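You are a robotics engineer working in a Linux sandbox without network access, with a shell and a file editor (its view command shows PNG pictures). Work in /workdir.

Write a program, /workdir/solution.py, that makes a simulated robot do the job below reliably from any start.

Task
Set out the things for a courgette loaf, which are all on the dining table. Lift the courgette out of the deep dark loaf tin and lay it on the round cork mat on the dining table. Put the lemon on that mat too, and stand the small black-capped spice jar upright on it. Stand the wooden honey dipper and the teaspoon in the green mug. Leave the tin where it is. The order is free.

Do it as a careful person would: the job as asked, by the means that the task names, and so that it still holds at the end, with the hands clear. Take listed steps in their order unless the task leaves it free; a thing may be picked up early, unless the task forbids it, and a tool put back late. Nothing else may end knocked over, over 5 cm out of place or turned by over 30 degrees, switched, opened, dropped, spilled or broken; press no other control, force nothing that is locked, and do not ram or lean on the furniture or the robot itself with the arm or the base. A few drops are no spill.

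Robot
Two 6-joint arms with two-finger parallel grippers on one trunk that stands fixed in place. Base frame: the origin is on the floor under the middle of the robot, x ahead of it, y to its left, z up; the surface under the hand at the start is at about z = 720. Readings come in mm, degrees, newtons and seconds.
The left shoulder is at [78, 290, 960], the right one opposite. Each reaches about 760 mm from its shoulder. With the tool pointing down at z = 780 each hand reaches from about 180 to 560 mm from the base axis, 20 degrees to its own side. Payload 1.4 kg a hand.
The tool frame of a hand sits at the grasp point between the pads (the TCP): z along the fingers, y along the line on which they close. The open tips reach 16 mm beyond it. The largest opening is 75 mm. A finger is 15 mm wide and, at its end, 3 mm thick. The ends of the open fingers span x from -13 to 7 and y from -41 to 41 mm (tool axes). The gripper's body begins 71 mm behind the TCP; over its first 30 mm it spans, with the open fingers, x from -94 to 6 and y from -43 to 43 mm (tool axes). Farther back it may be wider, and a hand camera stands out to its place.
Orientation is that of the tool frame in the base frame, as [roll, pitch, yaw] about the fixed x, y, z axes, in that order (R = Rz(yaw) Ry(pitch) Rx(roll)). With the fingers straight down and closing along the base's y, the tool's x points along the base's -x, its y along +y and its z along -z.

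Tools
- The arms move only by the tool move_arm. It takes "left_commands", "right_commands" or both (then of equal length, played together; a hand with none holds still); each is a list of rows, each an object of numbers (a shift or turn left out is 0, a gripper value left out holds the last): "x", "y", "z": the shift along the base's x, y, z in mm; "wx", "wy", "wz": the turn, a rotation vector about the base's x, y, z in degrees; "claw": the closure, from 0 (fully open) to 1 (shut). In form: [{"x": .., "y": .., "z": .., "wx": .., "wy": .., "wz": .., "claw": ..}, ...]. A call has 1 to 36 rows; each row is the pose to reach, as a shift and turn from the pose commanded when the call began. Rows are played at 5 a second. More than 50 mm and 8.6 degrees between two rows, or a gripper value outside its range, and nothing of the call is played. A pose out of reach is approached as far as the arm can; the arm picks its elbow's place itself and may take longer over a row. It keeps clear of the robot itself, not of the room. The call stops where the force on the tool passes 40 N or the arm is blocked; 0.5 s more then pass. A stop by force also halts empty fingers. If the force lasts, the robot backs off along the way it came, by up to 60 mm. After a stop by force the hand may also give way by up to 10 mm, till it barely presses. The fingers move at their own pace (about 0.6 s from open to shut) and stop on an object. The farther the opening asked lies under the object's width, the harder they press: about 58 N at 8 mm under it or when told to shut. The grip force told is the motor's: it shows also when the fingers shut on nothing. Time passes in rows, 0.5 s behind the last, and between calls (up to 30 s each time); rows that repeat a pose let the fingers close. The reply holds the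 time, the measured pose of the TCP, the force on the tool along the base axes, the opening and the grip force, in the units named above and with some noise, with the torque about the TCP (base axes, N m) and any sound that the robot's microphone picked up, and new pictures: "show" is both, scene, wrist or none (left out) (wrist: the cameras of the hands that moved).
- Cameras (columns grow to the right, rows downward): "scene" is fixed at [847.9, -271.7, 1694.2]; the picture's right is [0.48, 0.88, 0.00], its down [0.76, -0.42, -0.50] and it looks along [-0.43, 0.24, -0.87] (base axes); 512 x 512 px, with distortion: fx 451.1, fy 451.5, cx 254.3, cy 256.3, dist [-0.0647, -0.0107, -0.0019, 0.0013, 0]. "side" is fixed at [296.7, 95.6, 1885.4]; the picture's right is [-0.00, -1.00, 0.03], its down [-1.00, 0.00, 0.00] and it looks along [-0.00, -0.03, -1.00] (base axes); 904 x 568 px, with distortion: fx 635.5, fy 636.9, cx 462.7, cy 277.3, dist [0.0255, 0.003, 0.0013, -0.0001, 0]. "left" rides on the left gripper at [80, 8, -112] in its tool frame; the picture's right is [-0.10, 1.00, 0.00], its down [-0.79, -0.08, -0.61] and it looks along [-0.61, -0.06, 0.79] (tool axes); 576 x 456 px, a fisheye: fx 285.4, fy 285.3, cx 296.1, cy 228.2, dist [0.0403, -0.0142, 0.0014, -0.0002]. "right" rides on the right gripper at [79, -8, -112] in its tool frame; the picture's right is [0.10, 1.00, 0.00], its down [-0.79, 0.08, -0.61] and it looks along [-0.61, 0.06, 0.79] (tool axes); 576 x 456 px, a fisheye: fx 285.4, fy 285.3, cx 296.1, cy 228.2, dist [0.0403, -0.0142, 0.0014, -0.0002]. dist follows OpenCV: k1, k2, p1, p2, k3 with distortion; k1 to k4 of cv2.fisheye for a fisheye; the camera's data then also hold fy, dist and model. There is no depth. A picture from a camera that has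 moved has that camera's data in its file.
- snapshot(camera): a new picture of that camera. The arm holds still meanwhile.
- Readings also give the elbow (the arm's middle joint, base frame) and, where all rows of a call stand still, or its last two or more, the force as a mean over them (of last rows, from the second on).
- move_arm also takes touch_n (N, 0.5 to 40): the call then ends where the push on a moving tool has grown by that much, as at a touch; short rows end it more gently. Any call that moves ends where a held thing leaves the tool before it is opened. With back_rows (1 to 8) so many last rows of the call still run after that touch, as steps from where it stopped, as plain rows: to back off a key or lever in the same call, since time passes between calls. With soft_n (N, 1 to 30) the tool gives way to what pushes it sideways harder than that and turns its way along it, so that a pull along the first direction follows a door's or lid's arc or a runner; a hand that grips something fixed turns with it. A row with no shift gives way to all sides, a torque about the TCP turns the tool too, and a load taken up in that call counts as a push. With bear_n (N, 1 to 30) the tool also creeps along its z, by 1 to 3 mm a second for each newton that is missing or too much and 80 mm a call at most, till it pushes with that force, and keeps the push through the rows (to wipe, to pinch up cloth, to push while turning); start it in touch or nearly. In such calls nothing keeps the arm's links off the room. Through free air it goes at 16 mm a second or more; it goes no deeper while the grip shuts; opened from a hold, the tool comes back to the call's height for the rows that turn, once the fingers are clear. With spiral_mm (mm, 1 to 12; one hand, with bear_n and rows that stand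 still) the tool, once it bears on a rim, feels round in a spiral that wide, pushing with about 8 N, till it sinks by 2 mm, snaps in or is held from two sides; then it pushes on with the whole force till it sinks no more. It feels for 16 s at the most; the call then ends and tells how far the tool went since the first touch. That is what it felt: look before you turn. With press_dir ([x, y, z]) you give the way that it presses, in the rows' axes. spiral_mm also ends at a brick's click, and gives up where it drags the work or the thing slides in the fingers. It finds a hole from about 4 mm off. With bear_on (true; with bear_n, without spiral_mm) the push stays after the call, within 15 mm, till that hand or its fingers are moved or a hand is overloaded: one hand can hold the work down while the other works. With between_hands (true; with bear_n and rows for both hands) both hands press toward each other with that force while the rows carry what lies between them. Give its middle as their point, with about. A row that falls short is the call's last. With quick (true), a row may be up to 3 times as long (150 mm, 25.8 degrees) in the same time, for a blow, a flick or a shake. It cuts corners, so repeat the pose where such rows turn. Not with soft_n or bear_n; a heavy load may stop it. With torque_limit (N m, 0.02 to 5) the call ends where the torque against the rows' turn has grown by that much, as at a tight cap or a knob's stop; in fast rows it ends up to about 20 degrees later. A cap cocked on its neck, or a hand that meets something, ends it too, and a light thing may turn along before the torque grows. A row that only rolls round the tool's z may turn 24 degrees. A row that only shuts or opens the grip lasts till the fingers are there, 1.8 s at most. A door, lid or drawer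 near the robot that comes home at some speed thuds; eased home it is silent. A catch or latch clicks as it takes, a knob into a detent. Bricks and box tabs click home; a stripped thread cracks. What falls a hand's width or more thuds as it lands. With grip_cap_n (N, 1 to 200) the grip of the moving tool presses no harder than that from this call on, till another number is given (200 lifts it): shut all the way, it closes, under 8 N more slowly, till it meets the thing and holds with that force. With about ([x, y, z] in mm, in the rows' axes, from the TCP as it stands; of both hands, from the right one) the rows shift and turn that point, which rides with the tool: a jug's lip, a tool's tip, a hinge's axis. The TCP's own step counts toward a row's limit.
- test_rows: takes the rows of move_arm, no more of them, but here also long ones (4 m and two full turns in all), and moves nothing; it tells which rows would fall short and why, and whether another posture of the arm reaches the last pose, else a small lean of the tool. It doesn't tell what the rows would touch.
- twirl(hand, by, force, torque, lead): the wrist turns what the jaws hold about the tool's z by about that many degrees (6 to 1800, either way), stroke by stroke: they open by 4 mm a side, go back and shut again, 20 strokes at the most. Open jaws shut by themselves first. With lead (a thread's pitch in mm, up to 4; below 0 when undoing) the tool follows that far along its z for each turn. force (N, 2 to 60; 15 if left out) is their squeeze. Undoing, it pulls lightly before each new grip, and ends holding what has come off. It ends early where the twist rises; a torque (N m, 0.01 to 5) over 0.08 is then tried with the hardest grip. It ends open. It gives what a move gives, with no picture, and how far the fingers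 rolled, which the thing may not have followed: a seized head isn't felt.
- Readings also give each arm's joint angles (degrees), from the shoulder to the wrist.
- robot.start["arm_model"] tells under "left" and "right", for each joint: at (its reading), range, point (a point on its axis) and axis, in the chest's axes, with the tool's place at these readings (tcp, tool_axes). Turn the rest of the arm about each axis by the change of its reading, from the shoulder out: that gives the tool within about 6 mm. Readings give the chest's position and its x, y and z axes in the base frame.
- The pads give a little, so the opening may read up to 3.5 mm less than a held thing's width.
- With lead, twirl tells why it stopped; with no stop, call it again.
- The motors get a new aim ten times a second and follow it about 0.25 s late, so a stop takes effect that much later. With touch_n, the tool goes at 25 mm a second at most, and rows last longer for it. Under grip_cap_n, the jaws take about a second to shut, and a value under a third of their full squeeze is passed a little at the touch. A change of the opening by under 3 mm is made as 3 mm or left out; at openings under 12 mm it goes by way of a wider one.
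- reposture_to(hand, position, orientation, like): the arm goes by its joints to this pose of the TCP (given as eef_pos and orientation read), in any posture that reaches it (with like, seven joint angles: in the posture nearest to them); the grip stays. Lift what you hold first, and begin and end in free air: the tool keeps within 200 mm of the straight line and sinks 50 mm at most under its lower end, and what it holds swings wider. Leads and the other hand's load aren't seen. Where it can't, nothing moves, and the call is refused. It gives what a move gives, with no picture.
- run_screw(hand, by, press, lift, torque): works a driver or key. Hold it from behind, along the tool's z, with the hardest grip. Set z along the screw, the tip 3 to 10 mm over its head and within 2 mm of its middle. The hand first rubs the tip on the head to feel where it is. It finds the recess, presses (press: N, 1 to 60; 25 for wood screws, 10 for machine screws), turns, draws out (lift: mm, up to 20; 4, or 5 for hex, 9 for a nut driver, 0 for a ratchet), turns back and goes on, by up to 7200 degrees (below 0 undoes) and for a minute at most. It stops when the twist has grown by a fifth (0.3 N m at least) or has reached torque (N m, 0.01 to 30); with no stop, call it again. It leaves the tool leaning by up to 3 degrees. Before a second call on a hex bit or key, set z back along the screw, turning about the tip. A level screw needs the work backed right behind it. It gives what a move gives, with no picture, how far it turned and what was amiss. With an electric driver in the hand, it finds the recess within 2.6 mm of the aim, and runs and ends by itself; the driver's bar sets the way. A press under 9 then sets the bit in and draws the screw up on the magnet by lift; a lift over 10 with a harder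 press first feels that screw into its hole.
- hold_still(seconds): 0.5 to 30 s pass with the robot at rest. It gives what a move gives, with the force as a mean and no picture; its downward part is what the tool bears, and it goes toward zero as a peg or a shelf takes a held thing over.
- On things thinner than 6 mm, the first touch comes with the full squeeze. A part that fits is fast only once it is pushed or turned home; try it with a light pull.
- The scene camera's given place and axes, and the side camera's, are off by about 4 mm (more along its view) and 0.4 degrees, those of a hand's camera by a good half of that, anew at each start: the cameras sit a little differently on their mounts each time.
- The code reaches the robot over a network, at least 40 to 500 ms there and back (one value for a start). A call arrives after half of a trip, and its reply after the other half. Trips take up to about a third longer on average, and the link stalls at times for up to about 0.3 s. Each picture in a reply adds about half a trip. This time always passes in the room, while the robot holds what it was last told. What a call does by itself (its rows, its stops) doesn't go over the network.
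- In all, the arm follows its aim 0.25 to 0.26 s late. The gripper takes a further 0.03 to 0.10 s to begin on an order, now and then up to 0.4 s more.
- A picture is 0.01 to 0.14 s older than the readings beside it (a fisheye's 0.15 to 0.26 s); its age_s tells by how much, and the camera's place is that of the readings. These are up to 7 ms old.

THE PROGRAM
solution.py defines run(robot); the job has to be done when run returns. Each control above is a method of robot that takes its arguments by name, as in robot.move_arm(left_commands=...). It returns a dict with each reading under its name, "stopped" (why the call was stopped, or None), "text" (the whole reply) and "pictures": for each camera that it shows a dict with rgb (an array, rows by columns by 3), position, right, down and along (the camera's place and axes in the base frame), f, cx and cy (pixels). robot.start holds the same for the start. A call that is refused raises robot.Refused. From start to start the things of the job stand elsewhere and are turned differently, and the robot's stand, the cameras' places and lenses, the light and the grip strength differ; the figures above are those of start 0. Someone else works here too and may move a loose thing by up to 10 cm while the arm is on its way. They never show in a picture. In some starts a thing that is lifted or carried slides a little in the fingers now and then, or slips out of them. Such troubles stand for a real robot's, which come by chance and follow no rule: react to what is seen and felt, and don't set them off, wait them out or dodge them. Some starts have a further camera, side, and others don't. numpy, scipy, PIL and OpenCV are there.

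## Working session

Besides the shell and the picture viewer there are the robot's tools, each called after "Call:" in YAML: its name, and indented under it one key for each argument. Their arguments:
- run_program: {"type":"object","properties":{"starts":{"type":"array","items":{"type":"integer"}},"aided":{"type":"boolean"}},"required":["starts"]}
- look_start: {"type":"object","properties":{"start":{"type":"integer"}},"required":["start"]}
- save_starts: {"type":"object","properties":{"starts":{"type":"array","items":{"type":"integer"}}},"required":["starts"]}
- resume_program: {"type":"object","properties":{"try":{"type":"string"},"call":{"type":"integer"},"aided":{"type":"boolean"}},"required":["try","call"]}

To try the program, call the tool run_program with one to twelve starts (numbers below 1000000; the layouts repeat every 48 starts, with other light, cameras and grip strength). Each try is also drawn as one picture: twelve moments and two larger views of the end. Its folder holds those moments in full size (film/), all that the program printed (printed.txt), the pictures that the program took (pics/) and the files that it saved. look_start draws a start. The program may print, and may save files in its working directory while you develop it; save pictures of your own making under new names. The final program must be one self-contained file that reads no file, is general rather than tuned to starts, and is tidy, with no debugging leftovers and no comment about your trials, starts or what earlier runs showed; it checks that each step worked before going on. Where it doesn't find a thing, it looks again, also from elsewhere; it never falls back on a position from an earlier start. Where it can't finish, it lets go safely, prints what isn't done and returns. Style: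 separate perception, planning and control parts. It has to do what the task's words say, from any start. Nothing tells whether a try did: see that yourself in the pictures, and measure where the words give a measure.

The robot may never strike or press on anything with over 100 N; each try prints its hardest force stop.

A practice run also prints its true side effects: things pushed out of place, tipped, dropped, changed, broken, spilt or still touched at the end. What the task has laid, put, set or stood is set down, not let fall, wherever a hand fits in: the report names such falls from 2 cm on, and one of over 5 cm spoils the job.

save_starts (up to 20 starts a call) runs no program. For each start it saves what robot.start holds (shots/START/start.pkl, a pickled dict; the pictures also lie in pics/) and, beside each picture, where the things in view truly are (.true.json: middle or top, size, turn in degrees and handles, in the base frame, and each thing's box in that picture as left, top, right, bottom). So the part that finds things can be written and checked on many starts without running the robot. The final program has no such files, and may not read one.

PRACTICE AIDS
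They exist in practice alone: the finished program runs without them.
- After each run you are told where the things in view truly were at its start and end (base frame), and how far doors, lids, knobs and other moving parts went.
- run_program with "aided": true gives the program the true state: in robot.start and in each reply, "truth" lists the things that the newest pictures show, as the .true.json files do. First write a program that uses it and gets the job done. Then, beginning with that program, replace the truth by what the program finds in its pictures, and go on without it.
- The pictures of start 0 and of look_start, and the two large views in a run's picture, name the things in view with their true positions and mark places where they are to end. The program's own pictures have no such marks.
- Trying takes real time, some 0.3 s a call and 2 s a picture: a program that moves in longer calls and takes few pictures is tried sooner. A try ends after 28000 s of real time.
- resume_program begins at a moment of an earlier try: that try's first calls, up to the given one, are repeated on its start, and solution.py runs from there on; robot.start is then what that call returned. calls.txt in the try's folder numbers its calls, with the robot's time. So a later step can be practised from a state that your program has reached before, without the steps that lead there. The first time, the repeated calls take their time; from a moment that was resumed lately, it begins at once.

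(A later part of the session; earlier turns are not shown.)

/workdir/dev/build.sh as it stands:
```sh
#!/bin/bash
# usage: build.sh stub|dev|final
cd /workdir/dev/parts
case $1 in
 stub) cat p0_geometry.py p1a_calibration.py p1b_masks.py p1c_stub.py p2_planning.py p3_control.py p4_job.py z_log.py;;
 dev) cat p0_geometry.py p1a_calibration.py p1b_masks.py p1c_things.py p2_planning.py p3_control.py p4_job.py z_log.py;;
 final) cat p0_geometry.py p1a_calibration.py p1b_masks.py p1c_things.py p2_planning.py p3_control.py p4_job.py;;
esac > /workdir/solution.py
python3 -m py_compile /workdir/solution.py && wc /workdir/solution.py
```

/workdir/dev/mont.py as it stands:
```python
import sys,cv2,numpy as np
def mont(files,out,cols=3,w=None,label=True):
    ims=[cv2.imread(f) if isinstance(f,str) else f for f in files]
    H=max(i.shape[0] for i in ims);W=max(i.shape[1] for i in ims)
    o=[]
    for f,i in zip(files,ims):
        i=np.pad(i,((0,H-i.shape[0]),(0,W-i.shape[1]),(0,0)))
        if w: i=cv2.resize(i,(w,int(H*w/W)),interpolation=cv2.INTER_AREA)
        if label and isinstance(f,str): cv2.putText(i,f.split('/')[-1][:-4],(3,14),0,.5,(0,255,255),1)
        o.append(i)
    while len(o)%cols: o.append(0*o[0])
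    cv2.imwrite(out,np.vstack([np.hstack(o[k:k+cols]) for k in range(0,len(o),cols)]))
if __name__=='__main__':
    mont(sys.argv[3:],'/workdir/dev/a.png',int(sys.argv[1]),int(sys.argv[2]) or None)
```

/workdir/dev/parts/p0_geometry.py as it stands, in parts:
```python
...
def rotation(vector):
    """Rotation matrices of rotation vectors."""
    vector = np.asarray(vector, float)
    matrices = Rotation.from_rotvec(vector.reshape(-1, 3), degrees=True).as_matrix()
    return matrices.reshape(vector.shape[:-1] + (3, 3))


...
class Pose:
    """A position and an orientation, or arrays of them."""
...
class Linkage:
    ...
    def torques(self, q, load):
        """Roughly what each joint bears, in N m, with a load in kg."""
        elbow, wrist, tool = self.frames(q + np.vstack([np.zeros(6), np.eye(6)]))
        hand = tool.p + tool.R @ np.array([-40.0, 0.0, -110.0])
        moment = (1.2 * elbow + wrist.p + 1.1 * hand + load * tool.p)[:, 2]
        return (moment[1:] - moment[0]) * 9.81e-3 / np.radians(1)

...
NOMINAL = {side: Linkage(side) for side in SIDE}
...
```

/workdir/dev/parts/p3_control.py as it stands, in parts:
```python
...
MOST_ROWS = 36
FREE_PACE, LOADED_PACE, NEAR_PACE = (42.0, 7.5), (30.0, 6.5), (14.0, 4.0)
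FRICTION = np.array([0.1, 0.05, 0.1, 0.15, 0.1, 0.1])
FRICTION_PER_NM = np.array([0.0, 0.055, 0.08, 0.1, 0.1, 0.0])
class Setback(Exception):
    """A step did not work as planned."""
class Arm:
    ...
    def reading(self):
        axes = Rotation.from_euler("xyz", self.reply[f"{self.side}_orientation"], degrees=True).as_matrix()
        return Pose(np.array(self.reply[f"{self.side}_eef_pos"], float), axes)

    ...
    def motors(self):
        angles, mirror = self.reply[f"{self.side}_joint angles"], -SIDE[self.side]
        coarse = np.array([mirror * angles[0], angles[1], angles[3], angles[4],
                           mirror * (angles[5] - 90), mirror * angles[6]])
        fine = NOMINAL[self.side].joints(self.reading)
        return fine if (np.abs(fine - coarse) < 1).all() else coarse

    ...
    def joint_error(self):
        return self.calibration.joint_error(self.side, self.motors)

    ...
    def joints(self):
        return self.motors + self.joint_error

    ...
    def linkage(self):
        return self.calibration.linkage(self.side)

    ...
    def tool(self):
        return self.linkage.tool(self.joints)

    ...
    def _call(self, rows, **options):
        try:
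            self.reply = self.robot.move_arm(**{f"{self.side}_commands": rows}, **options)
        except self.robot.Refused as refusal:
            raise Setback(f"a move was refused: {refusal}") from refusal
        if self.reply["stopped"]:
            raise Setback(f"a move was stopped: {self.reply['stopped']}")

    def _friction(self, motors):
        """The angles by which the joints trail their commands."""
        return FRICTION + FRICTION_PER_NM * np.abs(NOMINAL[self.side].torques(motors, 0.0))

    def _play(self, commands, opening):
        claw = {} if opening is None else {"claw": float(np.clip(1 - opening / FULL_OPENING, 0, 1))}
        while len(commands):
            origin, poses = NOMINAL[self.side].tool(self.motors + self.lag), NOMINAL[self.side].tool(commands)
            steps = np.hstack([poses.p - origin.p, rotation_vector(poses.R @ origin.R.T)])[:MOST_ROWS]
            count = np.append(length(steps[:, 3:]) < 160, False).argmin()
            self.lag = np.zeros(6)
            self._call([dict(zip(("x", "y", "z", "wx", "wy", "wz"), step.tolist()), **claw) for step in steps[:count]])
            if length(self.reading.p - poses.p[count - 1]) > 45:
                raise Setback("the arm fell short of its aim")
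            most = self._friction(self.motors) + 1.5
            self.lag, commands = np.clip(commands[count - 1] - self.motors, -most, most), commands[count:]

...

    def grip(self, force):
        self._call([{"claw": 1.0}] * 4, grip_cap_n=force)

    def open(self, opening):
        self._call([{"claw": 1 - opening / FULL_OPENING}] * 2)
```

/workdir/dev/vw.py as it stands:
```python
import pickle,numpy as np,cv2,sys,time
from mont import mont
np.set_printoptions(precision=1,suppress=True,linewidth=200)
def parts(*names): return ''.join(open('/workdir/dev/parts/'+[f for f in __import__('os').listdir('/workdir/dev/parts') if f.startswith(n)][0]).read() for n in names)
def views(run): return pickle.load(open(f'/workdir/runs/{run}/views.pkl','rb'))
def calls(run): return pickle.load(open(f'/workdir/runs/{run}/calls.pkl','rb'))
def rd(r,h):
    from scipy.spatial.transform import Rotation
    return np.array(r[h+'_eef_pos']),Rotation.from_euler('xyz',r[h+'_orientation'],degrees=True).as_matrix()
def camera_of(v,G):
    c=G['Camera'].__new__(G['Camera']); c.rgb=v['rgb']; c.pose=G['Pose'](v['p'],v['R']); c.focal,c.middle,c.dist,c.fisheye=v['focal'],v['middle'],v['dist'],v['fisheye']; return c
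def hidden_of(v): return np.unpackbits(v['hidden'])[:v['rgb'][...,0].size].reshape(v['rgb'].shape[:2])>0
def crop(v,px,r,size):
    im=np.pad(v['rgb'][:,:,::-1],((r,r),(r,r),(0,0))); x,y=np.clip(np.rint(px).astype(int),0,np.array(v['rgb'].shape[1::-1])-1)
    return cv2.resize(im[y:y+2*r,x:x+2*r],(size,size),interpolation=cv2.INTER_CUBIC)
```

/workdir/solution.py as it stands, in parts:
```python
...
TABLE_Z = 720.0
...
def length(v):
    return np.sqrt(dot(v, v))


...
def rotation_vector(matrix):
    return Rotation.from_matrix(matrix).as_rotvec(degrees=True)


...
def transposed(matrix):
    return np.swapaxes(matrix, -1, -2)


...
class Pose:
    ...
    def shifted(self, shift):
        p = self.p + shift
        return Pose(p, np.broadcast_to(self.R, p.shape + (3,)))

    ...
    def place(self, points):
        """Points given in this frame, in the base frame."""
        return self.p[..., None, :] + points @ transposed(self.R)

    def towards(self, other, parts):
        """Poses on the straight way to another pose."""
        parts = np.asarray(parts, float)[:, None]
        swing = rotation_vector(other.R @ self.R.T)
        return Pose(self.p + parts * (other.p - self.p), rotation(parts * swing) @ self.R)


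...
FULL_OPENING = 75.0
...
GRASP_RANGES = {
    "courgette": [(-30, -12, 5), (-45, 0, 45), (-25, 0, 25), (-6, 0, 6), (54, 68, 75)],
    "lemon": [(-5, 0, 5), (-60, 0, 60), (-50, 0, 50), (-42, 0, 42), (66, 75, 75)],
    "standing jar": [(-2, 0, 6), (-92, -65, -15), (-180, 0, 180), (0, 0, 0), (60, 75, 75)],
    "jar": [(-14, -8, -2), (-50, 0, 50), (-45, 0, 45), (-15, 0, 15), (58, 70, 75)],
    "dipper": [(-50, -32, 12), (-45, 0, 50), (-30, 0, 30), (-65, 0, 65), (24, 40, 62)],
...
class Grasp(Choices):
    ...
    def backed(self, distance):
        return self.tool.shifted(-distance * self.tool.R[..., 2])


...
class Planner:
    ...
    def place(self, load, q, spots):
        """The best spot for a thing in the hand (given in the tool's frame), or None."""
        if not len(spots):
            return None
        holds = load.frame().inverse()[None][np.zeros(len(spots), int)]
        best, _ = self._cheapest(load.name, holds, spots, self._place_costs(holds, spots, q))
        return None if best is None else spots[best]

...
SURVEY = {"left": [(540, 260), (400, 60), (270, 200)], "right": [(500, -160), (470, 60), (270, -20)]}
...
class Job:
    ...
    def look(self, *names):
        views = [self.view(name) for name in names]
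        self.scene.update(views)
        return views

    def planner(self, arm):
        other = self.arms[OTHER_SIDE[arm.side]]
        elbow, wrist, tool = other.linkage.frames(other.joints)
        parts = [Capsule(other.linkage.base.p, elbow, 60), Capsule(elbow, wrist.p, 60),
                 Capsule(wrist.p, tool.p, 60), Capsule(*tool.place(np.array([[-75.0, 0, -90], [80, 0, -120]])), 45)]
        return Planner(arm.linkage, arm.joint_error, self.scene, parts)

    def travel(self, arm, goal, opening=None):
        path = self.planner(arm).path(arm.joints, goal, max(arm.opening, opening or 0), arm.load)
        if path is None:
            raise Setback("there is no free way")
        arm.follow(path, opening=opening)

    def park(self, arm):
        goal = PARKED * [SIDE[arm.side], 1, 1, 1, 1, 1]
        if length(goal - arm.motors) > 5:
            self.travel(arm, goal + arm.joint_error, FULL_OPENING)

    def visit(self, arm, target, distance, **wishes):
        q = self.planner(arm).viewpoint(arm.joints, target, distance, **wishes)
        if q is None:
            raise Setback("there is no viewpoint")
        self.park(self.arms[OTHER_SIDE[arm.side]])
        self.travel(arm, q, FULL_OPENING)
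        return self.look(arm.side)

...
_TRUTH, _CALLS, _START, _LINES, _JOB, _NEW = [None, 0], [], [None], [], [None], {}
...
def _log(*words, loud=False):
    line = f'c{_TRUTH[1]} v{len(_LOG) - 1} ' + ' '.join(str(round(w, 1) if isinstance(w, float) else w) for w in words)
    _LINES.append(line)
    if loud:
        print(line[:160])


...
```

```bash
cd /workdir/dev; cat > t31.py <<'E'
from vw import *
import glob,os
exec(parts('p0'))
FR=np.array([0.1, 0.05, 0.1, 0.15, 0.1, 0.1]); FP=np.array([0.0, 0.055, 0.08, 0.1, 0.1, 0.0])
def series(run,side):
    st,C=calls(run); cmd=Pose(*rd(st,side)); qprev=NOMINAL[side].joints(cmd); out=[]
    for i,(k,a,r) in enumerate(C):
        if k!='move_arm' or side+'_commands' not in a: continue
        rows=np.array([[w.get(k,0) for k in ('x','y','z','wx','wy','wz')] for w in a[side+'_commands']])
        P=Pose(cmd.p+rows[:,:3],rotation(rows[:,3:])@cmd.R); qc=NOMINAL[side].joints(P); q=NOMINAL[side].joints(Pose(*rd(r,side)))
        out.append(dict(i=i+1,qc=qc,q=q,q0=qprev,bear='bear_n' in a,stop=r['stopped'],w=r[side+'_gripper_width'],F=r[side+'_contact_force'],text=r['text']))
        cmd=P[-1]; qprev=q
        if r['stopped']: cmd=Pose(*rd(r,side))
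    return out
if __name__=='__main__':
    np.set_printoptions(precision=2)
    for o in series(sys.argv[1],sys.argv[2]):
        print(o['i'],len(o['qc']),'B' if o['bear'] else ' ','dq',(o['q']-o['q0']).round(1),'lag',o['qc'][-1]-o['q'],'band',FR+FP*np.abs(NOMINAL[sys.argv[2]].torques(o['q'],0)),round(o['w']))
E
python3 t31.py 011_start3 left | cut -c1-190;  python3 t31.py 011_start3 right | cut -c1-190 | head -32
```

```text
1 14   dq [ 88.  -16.1  14.3  -5.8   0.1  27.6] lag [ 0.36 -0.76  0.6  -0.37 -0.04  0.45] band [0.1  0.3  0.52 0.17 0.1  0.1 ] 75
4 14   dq [-48.4  52.1 -38.6  -4.2  21.6 -88.1] lag [ 0.01  0.77 -0.57  0.46  0.6  -0.05] band [0.1  0.68 0.52 0.15 0.13 0.1 ] 75
6 10   dq [-29.1  -5.6  10.3   1.3  -1.6  24.1] lag [-0.23 -0.65 -0.37  0.17 -0.58  0.37] band [0.1  0.64 0.5  0.17 0.12 0.1 ] 75
8 7   dq [  8.  -21.7  33.2  -1.3 -10.4  38.9] lag [ 0.37 -0.84  0.94 -0.89 -0.26  0.48] band [0.1  0.46 0.46 0.19 0.11 0.1 ] 75
10 12   dq [ 69.9 -25.1  -5.1   3.7  -9.5  25.7] lag [ 0.3  -0.8   0.7  -0.36  0.18  0.27] band [0.1  0.3  0.52 0.17 0.1  0.1 ] 75
80 22   dq [-117.1   37.6    9.5  -42.5   -4.    21.5] lag [ 0.06  0.64  0.28 -0.19 -0.12  0.74] band [0.1  0.55 0.45 0.16 0.11 0.1 ] 35
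82 5   dq [ 0.3  4.9  1.8 -6.9  0.   1.4] lag [ 0.14  0.78 -0.02  0.1  -0.17  0.24] band [0.1  0.56 0.43 0.16 0.11 0.1 ] 35
84 4   dq [ 0.4  3.7  0.4 -4.   0.  -0.2] lag [ 0.04  0.97 -0.34 -0.17 -0.24 -0.16] band [0.1  0.57 0.41 0.16 0.11 0.1 ] 35
86 12 B dq [-0.4  0.7 -0.1  0.1  0.8 -0.7] lag [ 0.46  0.26 -0.23 -0.31 -1.07  0.57] band [0.1  0.57 0.4  0.16 0.1  0.1 ] 6
87 5   dq [ 0.5 -3.5 -0.5  3.5 -0.3  0.5] lag [ 0.03 -2.05 -0.85  1.87 -0.8   0.17] band [0.1  0.57 0.42 0.16 0.1  0.1 ] 1
88 3   dq [-0.2 -1.1 -0.3  1.8  0.  -0.1] lag [-0.23 -1.84 -0.93  1.85 -0.48 -0.2 ] band [0.1  0.56 0.43 0.16 0.1  0.1 ] 1
91 19   dq [ 45.6   2.1  -9.  -63.6  31.3 -15.5] lag [ 0.13 -0.43  0.1   0.49  0.51 -0.32] band [0.1  0.66 0.55 0.28 0.11 0.1 ] 1
94 3   dq [ 0.  -0.   0.9 -0.1  0.9  0.7] lag [-0.12 -1.57 -0.35  1.57  0.45  0.25] band [0.1  0.66 0.55 0.28 0.11 0.1 ] 1
95 4   dq [-0.1 -0.6 -1.1  0.8  0.1  0.1] lag [-0.07 -1.9  -1.31  1.13 -0.09 -0.02] band [0.1  0.66 0.56 0.28 0.11 0.1 ] 1
96 7   dq [ 0.3  4.8  3.6 -8.1 -0.1 -0.1] lag [ 0.15 -0.43  0.02  0.77  0.05  0.02] band [0.1  0.67 0.52 0.28 0.11 0.1 ] 1
99 7   dq [  0.3   7.2   3.1 -10.8   0.3   0.2] lag [ 0.16 -0.25  0.67  1.15  0.14  0.3 ] band [0.1  0.67 0.47 0.28 0.11 0.1 ] 1
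100 3   dq [ 0.1 -0.   0.3 -0.8  0.2 -0.1] lag [ 0.1  -1.55  0.73  2.47  0.02  0.37] band [0.1  0.67 0.47 0.28 0.11 0.1 ] 1
101 2   dq [ 0.  -0.1  0.3  0.9 -0.1  0.3] lag [ 0.08 -1.41  0.43  1.57  0.1   0.06] band [0.1  0.67 0.46 0.28 0.11 0.1 ] 25
102 7   dq [ 4.7 -8.8 15.3 -6.8  4.5  1.2] lag [ 0.05 -2.59  0.46  1.05  0.16  0.12] band [0.1  0.59 0.43 0.28 0.11 0.1 ] 25
105 13   dq [  7.1  22.1 -71.2 101.1 -34.2 -20.4] lag [ 0.07  0.46 -2.12  2.19 -0.47 -0.47] band [0.1  0.79 0.55 0.2  0.1  0.1 ] 30
107 5   dq [ 0.3  6.5 -6.  -1.7  0.2 -1.1] lag [ 0.1   0.77 -2.27  1.8   0.02 -0.18] band [0.1  0.81 0.56 0.21 0.1  0.1 ] 30
108 3   dq [ 0.   0.2  2.2 -0.5  0.4  0.4] lag [ 0.09 -1.3  -1.18  1.45  0.18  0.34] band [0.1  0.8  0.55 0.2  0.1  0.1 ] 30
109 3   dq [-0.  -1.4  0.7 -0.5  0.  -0. ] lag [ 0.04 -1.33 -1.36  1.86  0.3   0.15] band [0.1  0.8  0.55 0.2  0.1  0.1 ] 30
111 5   dq [ -0.3   7.5 -11.9   2.4   0.1   0.1] lag [-0.19  1.72 -2.06  3.05  0.31 -0.17] band [0.1  0.82 0.56 0.21 0.1  0.1 ] 30
112 4   dq [ 0.2  0.9  1.1  0.5  0.1 -0.2] lag [-0.14 -1.13  0.66  1.83  0.16 -0.33] band [0.1  0.82 0.55 0.2  0.1  0.1 ] 30
113 3   dq [ 0.1 -1.8  3.5 -1.2 -0.3 -0.3] lag [-0.15 -1.05 -0.59  2.21 -0.39 -0.26] band [0.1  0.82 0.55 0.2  0.1  0.1 ] 30
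114 3   dq [-0.1 -0.6 -1.1  1.3 -0.2  0.3] lag [-0.12  0.45 -2.13  2.09 -0.11  0.05] band [0.1  0.82 0.55 0.2  0.1  0.1 ] 30
116 4   dq [-0.1  2.5 -2.3  0.6  0.1 -0. ] lag [-0.21  0.89 -1.4   1.04  0.25 -0.19] band [0.1  0.82 0.55 0.2  0.1  0.1 ] 31
117 3   dq [ 0.   0.2 -0.7 -0.2  0.1 -0.1] lag [-0.16 -1.15  1.   -0.12  0.49 -0.31] band [0.1  0.82 0.55 0.2  0.1  0.1 ] 31
118 3   dq [-0.  -1.2  2.5 -1.2  0.   0.1] lag [-0.08 -1.48  0.5  -0.01  0.71 -0.5 ] band [0.1  0.82 0.55 0.2  0.1  0.1 ] 31
119 4   dq [ 0.1 -1.2 -2.2  0.2  0.5 -0.2] lag [-0.08 -0.54  0.11  0.92  0.39 -0.51] band [0.1  0.82 0.56 0.21 0.1  0.1 ] 30
120 12 B dq [-0.1  2.1  1.6 -3.6  0.7 -0.3] lag [ 0.03 -2.69 -1.48  4.54 -0.31 -0.2 ] band [0.1  0.82 0.56 0.21 0.1  0.1 ] 0
121 2   dq [ 0.   0.4 -1.1  0.1  0.4 -0.4] lag [ 0.   -3.06 -0.4   4.48 -0.67  0.17] band [0.1  0.83 0.56 0.21 0.1  0.1 ] 26
122 5   dq [ 0.  -7.  11.2 -2.8 -0.6  0.5] lag [ 0.11 -4.02 -1.99  5.65 -0.06  0.47] band [0.1  0.81 0.55 0.21 0.1  0.1 ] 26
125 18   dq [ 58.7 -78.3  54.9  39.8  -2.9  13.1] lag [  0.65   1.91 -10.88   9.06   0.18   0.72] band [0.1  0.28 0.52 0.17 0.1  0.1 ] 75
126 3   dq [-0.5  2.2 -4.   2.2  1.5 -0.6] lag [  0.25   3.02 -12.56   9.8    0.43   0.4 ] band [0.1  0.3  0.52 0.17 0.1  0.1 ] 75
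2 14   dq [-85.6 -12.1   2.2   0.2   0.2 -25.2] lag [-0.49 -0.1   0.31 -0.42 -0.6  -0.68] band [0.1  0.3  0.52 0.17 0.1  0.1 ] 75
11 15   dq [ 60.5  45.  -25.6 -10.3 -22.5  90.1] lag [-0.04  0.73 -0.53  0.03 -0.61  0.14] band [0.1  0.64 0.51 0.15 0.13 0.1 ] 75
13 8   dq [ 32.5   1.8  -3.2 -11.    9.3   2.4] lag [-0.05  0.47 -0.2  -0.44  0.49  0.04] band [0.1  0.67 0.54 0.18 0.12 0.1 ] 75
15 6   dq [ -0.4 -15.   24.4  10.9  -6.6 -20.8] lag [-0.11 -0.84  0.35  0.06 -0.57 -0.19] band [0.1  0.53 0.49 0.17 0.12 0.1 ] 75
17 20   dq [  12.6   32.3  -36.2  -12.2   11.4 -114.6] lag [ 0.27  0.19  0.38 -0.45  0.3  -0.21] band [0.1  0.74 0.52 0.17 0.1  0.1 ] 62
19 5   dq [ 1.2  2.9  0.7 -4.3  0.2  0.3] lag [ 0.23  0.94 -0.22 -0.53  0.3   0.46] band [0.1  0.75 0.52 0.17 0.1  0.1 ] 62
21 5   dq [ 0.6  4.6 -2.1 -3.2  0.2  1.2] lag [ 0.18  0.46  0.23 -0.5   0.25  0.22] band [0.1  0.77 0.52 0.17 0.1  0.1 ] 62
22 3   dq [-0.1 -0.1 -0.   0.5  0.1 -0.3] lag [ 0.   -1.18  1.27 -0.86 -0.16 -0.05] band [0.1  0.77 0.52 0.17 0.1  0.1 ] 62
24 4   dq [-0.1 -0.2  1.  -1.   0.1 -0. ] lag [ 0.05 -1.01  0.28  0.16 -0.24 -0.02] band [0.1  0.77 0.51 0.17 0.1  0.1 ] 40
25 9   dq [ -0.1  -3.5 -10.4  15.2   0.1  -0.1] lag [-0.07 -1.85 -1.01  0.26 -0.32 -0.11] band [0.1  0.76 0.53 0.17 0.1  0.1 ] 40
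28 19   dq [-51.5  -1.3  14.7 -15.2   4.6  22.8] lag [-0.12  0.25 -0.27 -0.49  0.26  0.62] band [0.1  0.75 0.52 0.17 0.1  0.1 ] 40
31 4   dq [-0.   2.6 -0.8 -3.4  0.7  0.8] lag [-0.2  -0.15 -0.03 -0.93  0.05  0.23] band [0.1  0.76 0.51 0.17 0.1  0.1 ] 40
32 4   dq [-0.1  0.4  1.2 -1.8 -0.1 -0.2] lag [-0.17  1.06  0.68 -2.03 -0.29 -0.24] band [0.1  0.76 0.51 0.18 0.1  0.1 ] 40
33 1   dq [ 0.2 -0.2 -0.   0.1  0.1  0.1] lag [-0.08 -0.23 -0.12 -0.41 -0.15 -0.02] band [0.1  0.76 0.51 0.18 0.1  0.1 ] 40
34 2   dq [ 0.   0.1 -0.1  0.1 -0.1  0. ] lag [-0.09 -0.32 -0.02 -0.55 -0.09 -0.02] band [0.1  0.76 0.51 0.18 0.1  0.1 ] 66
35 8   dq [-0.3 -8.9  2.2  6.3  0.  -0.2] lag [-0.32 -1.33  0.5   0.03 -0.21 -0.38] band [0.1  0.73 0.53 0.18 0.1  0.1 ] 66
38 11   dq [ 34.4 -37.3  61.6 -17.    8.2  44.2] lag [ 0.19  0.68 -0.29  0.2   0.31  0.42] band [0.1  0.43 0.44 0.16 0.11 0.1 ] 75
40 5   dq [-0.1  6.9  0.9 -7.7 -0.1  0.1] lag [-0.23  0.52  0.12 -0.   -0.16 -0.21] band [0.1  0.46 0.4  0.16 0.11 0.1 ] 75
42 5   dq [-0.4  5.4  0.9 -6.3 -0.1 -0.1] lag [-0.37  0.65  0.07 -0.07 -0.43 -0.49] band [0.1  0.47 0.37 0.16 0.1  0.1 ] 75
44 4   dq [-0.3  0.3 -0.1  0.2 -0.4 -0.2] lag [-0.1   0.35  0.13 -0.29 -0.05 -0.24] band [0.1  0.47 0.36 0.16 0.1  0.1 ] 54
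45 6   dq [-0.1 -5.6 -1.6  6.5  0.  -0.1] lag [-0.06 -0.95 -0.53  0.3  -0.08 -0.26] band [0.1  0.46 0.4  0.16 0.1  0.1 ] 54
48 9   dq [-18.8  22.6 -41.8  18.5   1.2  -0.7] lag [-0.15  0.51 -0.64  0.05  0.34  0.14] band [0.1  0.66 0.48 0.16 0.11 0.1 ] 54
51 5   dq [-0.4  2.6  1.8 -3.9 -0.1  0.3] lag [-0.03  0.6  -0.1  -0.04 -0.28  0.37] band [0.1  0.67 0.47 0.16 0.11 0.1 ] 54
52 4   dq [ 0.3  1.2  0.3 -1.2 -0.4  0.1] lag [ 0.37  1.57  0.31 -1.47 -0.48  0.1 ] band [0.1  0.67 0.46 0.16 0.11 0.1 ] 54
53 1   dq [ 0.3 -0.1 -0.1  0.3  0.9  0.1] lag [ 0.21 -0.38 -0.29 -0.5   0.23  0.21] band [0.1  0.67 0.46 0.16 0.11 0.1 ] 54
54 2   dq [ 0.   0.1 -0.2 -0.2 -0.   0. ] lag [ 0.19 -0.47 -0.14 -0.33  0.23  0.2 ] band [0.1  0.67 0.46 0.16 0.11 0.1 ] 75
55 8   dq [ 1.1 -7.9 -2.3  9.9  0.3  0.7] lag [ 0.13 -1.   -0.62  0.4   0.28  0.39] band [0.1  0.65 0.5  0.16 0.11 0.1 ] 75
58 12   dq [ 13.6  12.1 -17.2 -21.4 -18.2 -43.6] lag [ 0.15  0.98 -0.76 -0.26 -0.45 -0.33] band [0.1  0.75 0.56 0.22 0.11 0.1 ] 75
60 5   dq [ 0.9  8.1 -7.6  0.1  0.6  0.2] lag [ 0.23  1.04 -0.9   0.5   0.18  0.27] band [0.1  0.79 0.56 0.22 0.11 0.1 ] 75
62 5   dq [ 0.8  7.4 -9.1  2.2  0.2  0.7] lag [ 0.17  0.94 -0.42  0.18  0.28  0.18] band [0.1  0.81 0.56 0.22 0.11 0.1 ] 75
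64 4   dq [ 0.   0.4 -0.9  0.5  0.2 -0.1] lag [ 0.14  0.56  0.45 -0.35  0.1   0.24] band [0.1  0.81 0.56 0.22 0.11 0.1 ] 43
65 7   dq [-0.2 -2.6 -1.6  4.8  0.2 -0.1] lag [ 0.1  -1.96 -0.08 -0.62 -0.18  0.16] band [0.1  0.81 0.56 0.22 0.11 0.1 ] 43
```

```bash
cd /workdir/dev; python3 - <<'E'
p='parts/p3_control.py'; s=open(p).read()
s=s.replace('''FREE_PACE, LOADED_PACE, NEAR_PACE = (42.0, 7.5), (30.0, 6.5), (14.0, 4.0)
''','''# Paces: the most that the tool shifts, that it turns and that a joint turns in one row.
FREE_PACE, LOADED_PACE, NEAR_PACE = (42.0, 7.5, 12.0), (30.0, 6.5, 9.0), (11.0, 3.5, 2.0)
''')
a=s.index('    def _play(self'); b=s.index('    def grip(self')
s=s[:a]+'''    def _play(self, commands, opening=None, pressing=False):
        """Plays joint commands. In free air the lag behind them can only be friction's."""
        claw = {} if opening is None else {"claw": float(np.clip(1 - opening / FULL_OPENING, 0, 1))}
        while len(commands):
            origin, poses = NOMINAL[self.side].tool(self.motors + self.lag), NOMINAL[self.side].tool(commands)
            steps = np.hstack([poses.p - origin.p, rotation_vector(poses.R @ origin.R.T)])[:MOST_ROWS]
            count = np.append(length(steps[:, 3:]) < 160, False).argmin()
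            self.lag = np.zeros(6)
            self._call([dict(zip(("x", "y", "z", "wx", "wy", "wz"), step.tolist()), **claw) for step in steps[:count]])
            most = np.inf if pressing else self._friction(self.motors) + 0.3
            self.lag, commands = np.clip(commands[count - 1] - self.motors, -most, most), commands[count:]
            if length(self.reading.p - poses.p[count - 1]) > 60:
                raise Setback("the arm fell short of its aim")

    def follow(self, path, pace=None, opening=None, pressing=False):
        """Follows joint angles, with a soft start and stop. Each joint's command leads by its friction."""
        pace = pace or (FREE_PACE if self.load is None else LOADED_PACE)
        path = np.array([q - self.calibration.joint_error(self.side, q - self.joint_error) for q in path])
        path[0], lags = self.motors, [self.lag]
        for before, after in zip(path, path[1:]):
            band = self._friction(after)
            lags.append(np.clip(lags[-1] + 3 * (after - before), np.minimum(-band, lags[-1]), np.maximum(band, lags[-1])))
        path = path + lags
        poses = NOMINAL[self.side].tool(path)
        steps = [length(np.diff(poses.p, axis=0)), length(rotation_vector(poses.R[1:] @ transposed(poses.R[:-1]))),
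                 np.abs(np.diff(path, axis=0)).max(1)]
        progress = np.append(0, np.cumsum((np.transpose(steps) / pace).max(1) + 1e-6))
        rows = np.arange(int(np.ceil(progress[-1])) + 2)
        speeds = np.minimum(np.minimum(rows, rows[::-1]) + 0.5, 2)
        moments = progress[-1] * np.cumsum(speeds) / speeds.sum()
        self._play(np.column_stack([np.interp(moments, progress, q) for q in path.T]), opening, pressing)

    def straight(self, goal, opening=None, pressing=False):
        path = self.linkage.joints(self.tool.towards(goal, np.linspace(0, 1, 9)))
        path = path[np.isfinite(path).all(1)]
        if len(path) < 7:
            raise Setback("a pose is out of reach")
        self.follow(path, NEAR_PACE, opening, pressing)

    def settle(self, goal, within):
        """Goes straight to a pose and corrects what friction leaves. Returns what is still missing."""
        for attempt in range(6):
            self.straight(goal)
            if length(goal.p - self.tool.p) < within + 0.6 * attempt:
                break
        return goal.p - self.tool.p

    def land(self, goal):
        """Sinks through a pose till what the hand holds bears it up. Tells whether it did."""
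        for depth in (9.0, 18.0):
            self.straight(goal.shifted(-depth * Z), pressing=True)
            if self.tool.p[2] > goal.p[2] - depth + 4:
                self.relax()
                return True
        return False

    def relax(self):
        """Takes back what the command lies beyond the arm."""
        self._play(self.motors[None])

    def pinch(self, force):
        """Shuts the fingers while their tips bear on the table."""
        self._call([{"z": 0.0}] * 6 + [{"claw": 1.0}] * 6, bear_n=3, press_dir=[0, 0, -1], grip_cap_n=force)

'''+s[b:]
open(p,'w').write(s)
E
cat > exp1.py <<'E'


def _exp(self):
    arm = self.arms['left']
    for a in self.arms.values():
        self.park(a)
    self.look('scene')
    for xy in SURVEY['left']:
        self.visit(arm, np.array([*xy, TABLE_Z]), 340)
    rnd = np.random.default_rng(int(abs(self.scene.things['spoon'].centre[1] * 1000)))
    name, first = 'spoon', rnd.integers(5)
    for n in range(15):
        method = 'ABCDE'[(n + first) % 5]
        try:
            thing = self.scene.things[name]
            s, lean = rnd.uniform(-34, -5), rnd.uniform(-10, 45)
            GRASP_RANGES[name] = [(s - 4, s, s + 4), (-45, lean, 50), (-30, 0, 30), (-15, 0, 15), (20, 36, 62)]
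            grasps = self.planner(arm).grasps(thing)
            if not len(grasps) or thing.centre[2] < 700:
                if name == 'dipper': break
                name = 'dipper'; continue
            grasp = grasps[grasps.cost.argmin()]
            self.travel(arm, arm.linkage.joints(grasp.backed(40)), grasp.opening)
            self.look('left')
            arm.settle(grasp.tool.shifted(5 * Z), 2.5)
            bear = dict(bear_n=3, press_dir=[0, 0, -1])
            arm._call([{'z': 0.0}] * 6, **bear)
            z = arm.tool.p[2] - grasp.tool.p[2]
            if method == 'A':
                arm._call([{'claw': 1.0}] * 6, grip_cap_n=60, **bear)
            elif method == 'B':
                arm._call([{'claw': 1.0}] * 8, grip_cap_n=15, **bear)
            elif method == 'C':
                arm._call([{'claw': 1.0}] * 14, grip_cap_n=7, **bear)
            elif method == 'D':
                arm._call([{'claw': 1 - w / 75} for w in (20, 14, 10, 7, 4, 4, 4)], grip_cap_n=200, **bear)
            elif method == 'E':
                arm._call([{'claw': 1.0}] * 8, grip_cap_n=15)
            w0, f0, down = arm.opening, arm.reply['left_finger_force'], arm.tool
            tip = (down.place(np.array([[-1.0, 0, 16]]))[0] - thing.centre) @ thing.axis
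            words = [name, method, 'tip', float(tip), 'lean', float(np.degrees(np.arcsin(down.R[:, 2] @ thing.axis))), 'x', round(down.R[:, 0] @ thing.axis), 'roll', float(np.degrees(np.arcsin(down.R[2, 1]))), 'z', float(z), 'w', w0, 'f', f0]
            try:
                arm.straight(down.shifted(grasp.lift))
                self.look('left')
                t = _NEW[name][1]
                words += ['| w', arm.opening, 'f', arm.reply['left_finger_force'], 'up', t['centre'][2] - thing.centre[2], 'tilt', t['tilt'], t['foot_top_z'], 'moved', float(length((self.scene.things[name].centre - thing.centre - grasp.lift)[:2]))]
                arm.settle(down.shifted(3 * Z), 3)
            except Setback as e:
                words += ['| LOST']
            _log('EXP', *words)
            arm.open(26)
            arm.straight(arm.tool.shifted(-45 * arm.tool.R[:, 2]))
            self.look('left', 'scene') if w0 < 0.4 else self.look('left')
            if _NEW[name][1]['tilt'] > 30: _log('EXP flipped', _NEW[name][1]['tilt'])
        except Setback:
            arm.open(26)
            arm.straight(arm.tool.shifted(-30 * arm.tool.R[:, 2]))
            self.look('left', 'scene')


Job.run = _exp
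E
./build.sh stub; cat exp1.py >> ../solution.py
```

```text
 1724  9412 82839 /workdir/solution.py
```

Call:
run_program:
  starts: [13,14,16,19,22,1,3,5]
  aided: true

```text
start 13: the program ran to its end; ended at 306 s after 186 calls; force stops 0; side effects: none; picture: runs/012_start13/film.png
truly, at the start (base frame, mm): courgette middle [420.0, 60.0, 747.0], turned -90.0 degrees; round place mat middle [560.0, -280.0, 723.0], turned -90.0 degrees; lemon middle [319.0, -162.0, 748.0], turned -130.0 degrees; jar of cinnamon middle [639.0, -52.0, 762.0], turned -23.0 degrees; honey dipper middle [544.0, 318.0, 732.0], turned 83.0 degrees; stoneware mug middle [687.0, 127.0, 764.0], turned 163.0 degrees; teaspoon middle [291.0, 23.0, 727.0], turned -69.0 degrees; loaf tin middle [420.0, 60.0, 755.0], turned -90.0 degrees
truly, at the end (base frame, mm): courgette middle [420.0, 60.0, 747.0], turned -90.0 degrees; round place mat middle [560.0, -280.0, 723.0], turned -90.0 degrees; lemon middle [319.0, -162.0, 748.0], turned -130.0 degrees; jar of cinnamon middle [639.0, -52.0, 762.0], turned -23.0 degrees; honey dipper middle [544.0, 318.0, 732.0], turned 83.0 degrees; stoneware mug middle [687.0, 127.0, 764.0], turned 163.0 degrees; teaspoon middle [263.0, -52.0, 727.0], turned -98.0 degrees; loaf tin middle [420.0, 60.0, 755.0], turned -90.0 degrees
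c55 v15 SETBACK a move was stopped: stopped in row 1 (left hand): the held thing left the tool; the commanded pose is now the measured one
calls 186 views 50 cpu 21

start 14: the program ran to its end; ended at 349 s after 187 calls; force stops 0; side effects: none; picture: runs/012_start14/film.png
truly, at the start (base frame, mm): courgette middle [420.0, 110.0, 747.0], turned -90.0 degrees; round place mat middle [560.0, -230.0, 723.0], turned -90.0 degrees; lemon middle [319.0, -152.0, 748.0], turned -42.0 degrees; jar of cinnamon middle [584.0, 5.0, 762.0], turned -102.0 degrees; honey dipper middle [506.0, 355.0, 732.0], turned 120.0 degrees; stoneware mug middle [616.0, 213.0, 764.0], turned 12.0 degrees; teaspoon middle [309.0, 114.0, 727.0], turned 90.0 degrees; loaf tin middle [420.0, 110.0, 755.0], turned -90.0 degrees
truly, at the end (base frame, mm): courgette middle [420.0, 110.0, 747.0], turned -90.0 degrees; round place mat middle [560.0, -230.0, 723.0], turned -90.0 degrees; lemon middle [319.0, -152.0, 748.0], turned -42.0 degrees; jar of cinnamon middle [584.0, 5.0, 762.0], turned -102.0 degrees; honey dipper middle [506.0, 355.0, 732.0], turned 120.0 degrees; stoneware mug middle [616.0, 213.0, 764.0], turned 12.0 degrees; teaspoon middle [302.0, 118.0, 727.0], turned 64.0 degrees; loaf tin middle [420.0, 110.0, 755.0], turned -90.0 degrees
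c124 v31 SETBACK a move was stopped: stopped in row 6 (left hand): the held thing left the tool; the commanded pose is now the measured one
calls 187 views 48 cpu 25

start 16: the program ran to its end; ended at 352 s after 184 calls; force stops 0; side effects: none; picture: runs/012_start16/film.png
truly, at the start (base frame, mm): courgette middle [420.0, 110.0, 747.0], turned -90.0 degrees; round place mat middle [560.0, -230.0, 723.0], turned -90.0 degrees; lemon middle [306.0, -87.0, 748.0], turned 86.0 degrees; jar of cinnamon middle [542.0, 20.0, 762.0], turned -176.0 degrees; honey dipper middle [443.0, 337.0, 732.0], turned 11.0 degrees; stoneware mug middle [608.0, 201.0, 764.0], turned 150.0 degrees; teaspoon middle [282.0, 138.0, 727.0], turned 87.0 degrees; loaf tin middle [420.0, 110.0, 755.0], turned -90.0 degrees
truly, at the end (base frame, mm): courgette middle [420.0, 110.0, 747.0], turned -90.0 degrees; round place mat middle [560.0, -230.0, 723.0], turned -90.0 degrees; lemon middle [306.0, -87.0, 748.0], turned 86.0 degrees; jar of cinnamon middle [542.0, 20.0, 762.0], turned -176.0 degrees; honey dipper middle [443.0, 337.0, 732.0], turned 11.0 degrees; stoneware mug middle [608.0, 201.0, 764.0], turned 150.0 degrees; teaspoon middle [309.0, 129.0, 727.0], turned 35.0 degrees; loaf tin middle [420.0, 110.0, 755.0], turned -90.0 degrees
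c15 v4 SETBACK a move was stopped: stopped in row 5 (left hand): the held thing left the tool; the commanded pose is now the measured one
c24 v6 SETBACK a move was stopped: stopped in row 6 (left hand): the held thing left the tool; the commanded pose is now the measured one
calls 184 views 47 cpu 25

start 19: the program ran to its end; ended at 330 s after 212 calls; force stops 0; side effects: none; picture: runs/012_start19/film.png
truly, at the start (base frame, mm): courgette middle [370.0, 110.0, 747.0], turned -90.0 degrees; round place mat middle [510.0, -230.0, 723.0], turned -90.0 degrees; lemon middle [256.0, -219.0, 748.0], turned -57.0 degrees; jar of cinnamon middle [596.0, 23.0, 762.0], turned -68.0 degrees; honey dipper middle [334.0, 322.0, 732.0], turned -73.0 degrees; stoneware mug middle [600.0, 251.0, 764.0], turned 49.0 degrees; teaspoon middle [263.0, 19.0, 727.0], turned 84.0 degrees; loaf tin middle [370.0, 110.0, 755.0], turned -90.0 degrees
truly, at the end (base frame, mm): courgette middle [370.0, 110.0, 747.0], turned -90.0 degrees; round place mat middle [510.0, -230.0, 723.0], turned -90.0 degrees; lemon middle [256.0, -219.0, 748.0], turned -57.0 degrees; jar of cinnamon middle [596.0, 23.0, 762.0], turned -68.0 degrees; honey dipper middle [334.0, 322.0, 732.0], turned -73.0 degrees; stoneware mug middle [600.0, 251.0, 764.0], turned 49.0 degrees; teaspoon middle [247.0, 33.0, 727.0], turned 72.0 degrees; loaf tin middle [370.0, 110.0, 755.0], turned -90.0 degrees
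c209 v47 SETBACK a move was stopped: stopped in row 6 (left hand): the held thing left the tool; the commanded pose is now the measured one
calls 212 views 49 cpu 22

start 22: the program ran to its end; ended at 328 s after 190 calls; force stops 0; side effects: none; picture: runs/012_start22/film.png
truly, at the start (base frame, mm): courgette middle [420.0, 110.0, 747.0], turned -90.0 degrees; round place mat middle [560.0, -230.0, 723.0], turned -90.0 degrees; lemon middle [318.0, -186.0, 748.0], turned 10.0 degrees; jar of cinnamon middle [629.0, 63.0, 762.0], turned 172.0 degrees; honey dipper middle [545.0, 346.0, 732.0], turned 43.0 degrees; stoneware mug middle [588.0, 189.0, 764.0], turned -112.0 degrees; teaspoon middle [311.0, 195.0, 727.0], turned -89.0 degrees; loaf tin middle [420.0, 110.0, 755.0], turned -90.0 degrees
truly, at the end (base frame, mm): courgette middle [420.0, 110.0, 747.0], turned -90.0 degrees; round place mat middle [560.0, -230.0, 723.0], turned -90.0 degrees; lemon middle [318.0, -186.0, 748.0], turned 10.0 degrees; jar of cinnamon middle [629.0, 63.0, 762.0], turned 172.0 degrees; honey dipper middle [545.0, 346.0, 732.0], turned 43.0 degrees; stoneware mug middle [588.0, 189.0, 764.0], turned -112.0 degrees; teaspoon middle [308.0, 189.0, 727.0], turned -88.0 degrees; loaf tin middle [420.0, 110.0, 755.0], turned -90.0 degrees
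calls 190 views 49 cpu 27

start 1: the program ran to its end; ended at 339 s after 187 calls; force stops 0; side effects: none; picture: runs/012_start1/film.png
truly, at the start (base frame, mm): courgette middle [420.0, 60.0, 747.0], turned -90.0 degrees; round place mat middle [560.0, -280.0, 723.0], turned -90.0 degrees; lemon middle [247.0, -62.0, 748.0], turned 176.0 degrees; jar of cinnamon middle [619.0, -17.0, 762.0], turned 71.0 degrees; honey dipper middle [585.0, 236.0, 732.0], turned 50.0 degrees; stoneware mug middle [659.0, 105.0, 764.0], turned 12.0 degrees; teaspoon middle [319.0, 78.0, 727.0], turned -83.0 degrees; loaf tin middle [420.0, 60.0, 755.0], turned -90.0 degrees
truly, at the end (base frame, mm): courgette middle [420.0, 60.0, 747.0], turned -90.0 degrees; round place mat middle [560.0, -280.0, 723.0], turned -90.0 degrees; lemon middle [247.0, -62.0, 748.0], turned 176.0 degrees; jar of cinnamon middle [619.0, -17.0, 762.0], turned 71.0 degrees; honey dipper middle [585.0, 236.0, 732.0], turned 50.0 degrees; stoneware mug middle [659.0, 105.0, 764.0], turned 12.0 degrees; teaspoon middle [301.0, 93.0, 727.0], turned -98.0 degrees; loaf tin middle [420.0, 60.0, 755.0], turned -90.0 degrees
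c49 v13 SETBACK a move was stopped: stopped in row 4 (left hand): the held thing left the tool; the commanded pose is now the measured one
calls 187 views 48 cpu 26

start 3: the program ran to its end; ended at 364 s after 200 calls; force stops 0; side effects: none; picture: runs/012_start3/film.png
truly, at the start (base frame, mm): courgette middle [420.0, 60.0, 747.0], turned -90.0 degrees; round place mat middle [560.0, -280.0, 723.0], turned -90.0 degrees; lemon middle [324.0, -158.0, 748.0], turned -177.0 degrees; jar of cinnamon middle [599.0, -21.0, 762.0], turned 41.0 degrees; honey dipper middle [608.0, 296.0, 732.0], turned -162.0 degrees; stoneware mug middle [631.0, 145.0, 764.0], turned 87.0 degrees; teaspoon middle [286.0, 63.0, 727.0], turned 105.0 degrees; loaf tin middle [420.0, 60.0, 755.0], turned -90.0 degrees
truly, at the end (base frame, mm): courgette middle [420.0, 60.0, 747.0], turned -90.0 degrees; round place mat middle [560.0, -280.0, 723.0], turned -90.0 degrees; lemon middle [324.0, -158.0, 748.0], turned -177.0 degrees; jar of cinnamon middle [599.0, -21.0, 762.0], turned 41.0 degrees; honey dipper middle [608.0, 296.0, 732.0], turned -162.0 degrees; stoneware mug middle [631.0, 145.0, 764.0], turned 87.0 degrees; teaspoon middle [269.0, 67.0, 727.0], turned 52.0 degrees; loaf tin middle [420.0, 60.0, 755.0], turned -90.0 degrees
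calls 200 views 49 cpu 22

start 5: the program ran to its end; ended at 305 s after 193 calls; force stops 0; side effects: none; picture: runs/012_start5/film.png
truly, at the start (base frame, mm): courgette middle [470.0, 10.0, 747.0], turned -90.0 degrees; round place mat middle [610.0, -330.0, 723.0], turned -90.0 degrees; lemon middle [315.0, -217.0, 748.0], turned 104.0 degrees; jar of cinnamon middle [586.0, -83.0, 762.0], turned -49.0 degrees; honey dipper middle [474.0, 268.0, 732.0], turned 88.0 degrees; stoneware mug middle [646.0, 95.0, 764.0], turned 5.0 degrees; teaspoon middle [305.0, -50.0, 727.0], turned 100.0 degrees; loaf tin middle [470.0, 10.0, 755.0], turned -90.0 degrees
truly, at the end (base frame, mm): courgette middle [470.0, 10.0, 747.0], turned -90.0 degrees; round place mat middle [610.0, -330.0, 723.0], turned -90.0 degrees; lemon middle [315.0, -217.0, 748.0], turned 104.0 degrees; jar of cinnamon middle [586.0, -83.0, 762.0], turned -49.0 degrees; honey dipper middle [474.0, 268.0, 732.0], turned 88.0 degrees; stoneware mug middle [646.0, 95.0, 764.0], turned 5.0 degrees; teaspoon middle [326.0, -42.0, 727.0], turned 101.0 degrees; loaf tin middle [470.0, 10.0, 755.0], turned -90.0 degrees
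calls 193 views 49 cpu 18
```

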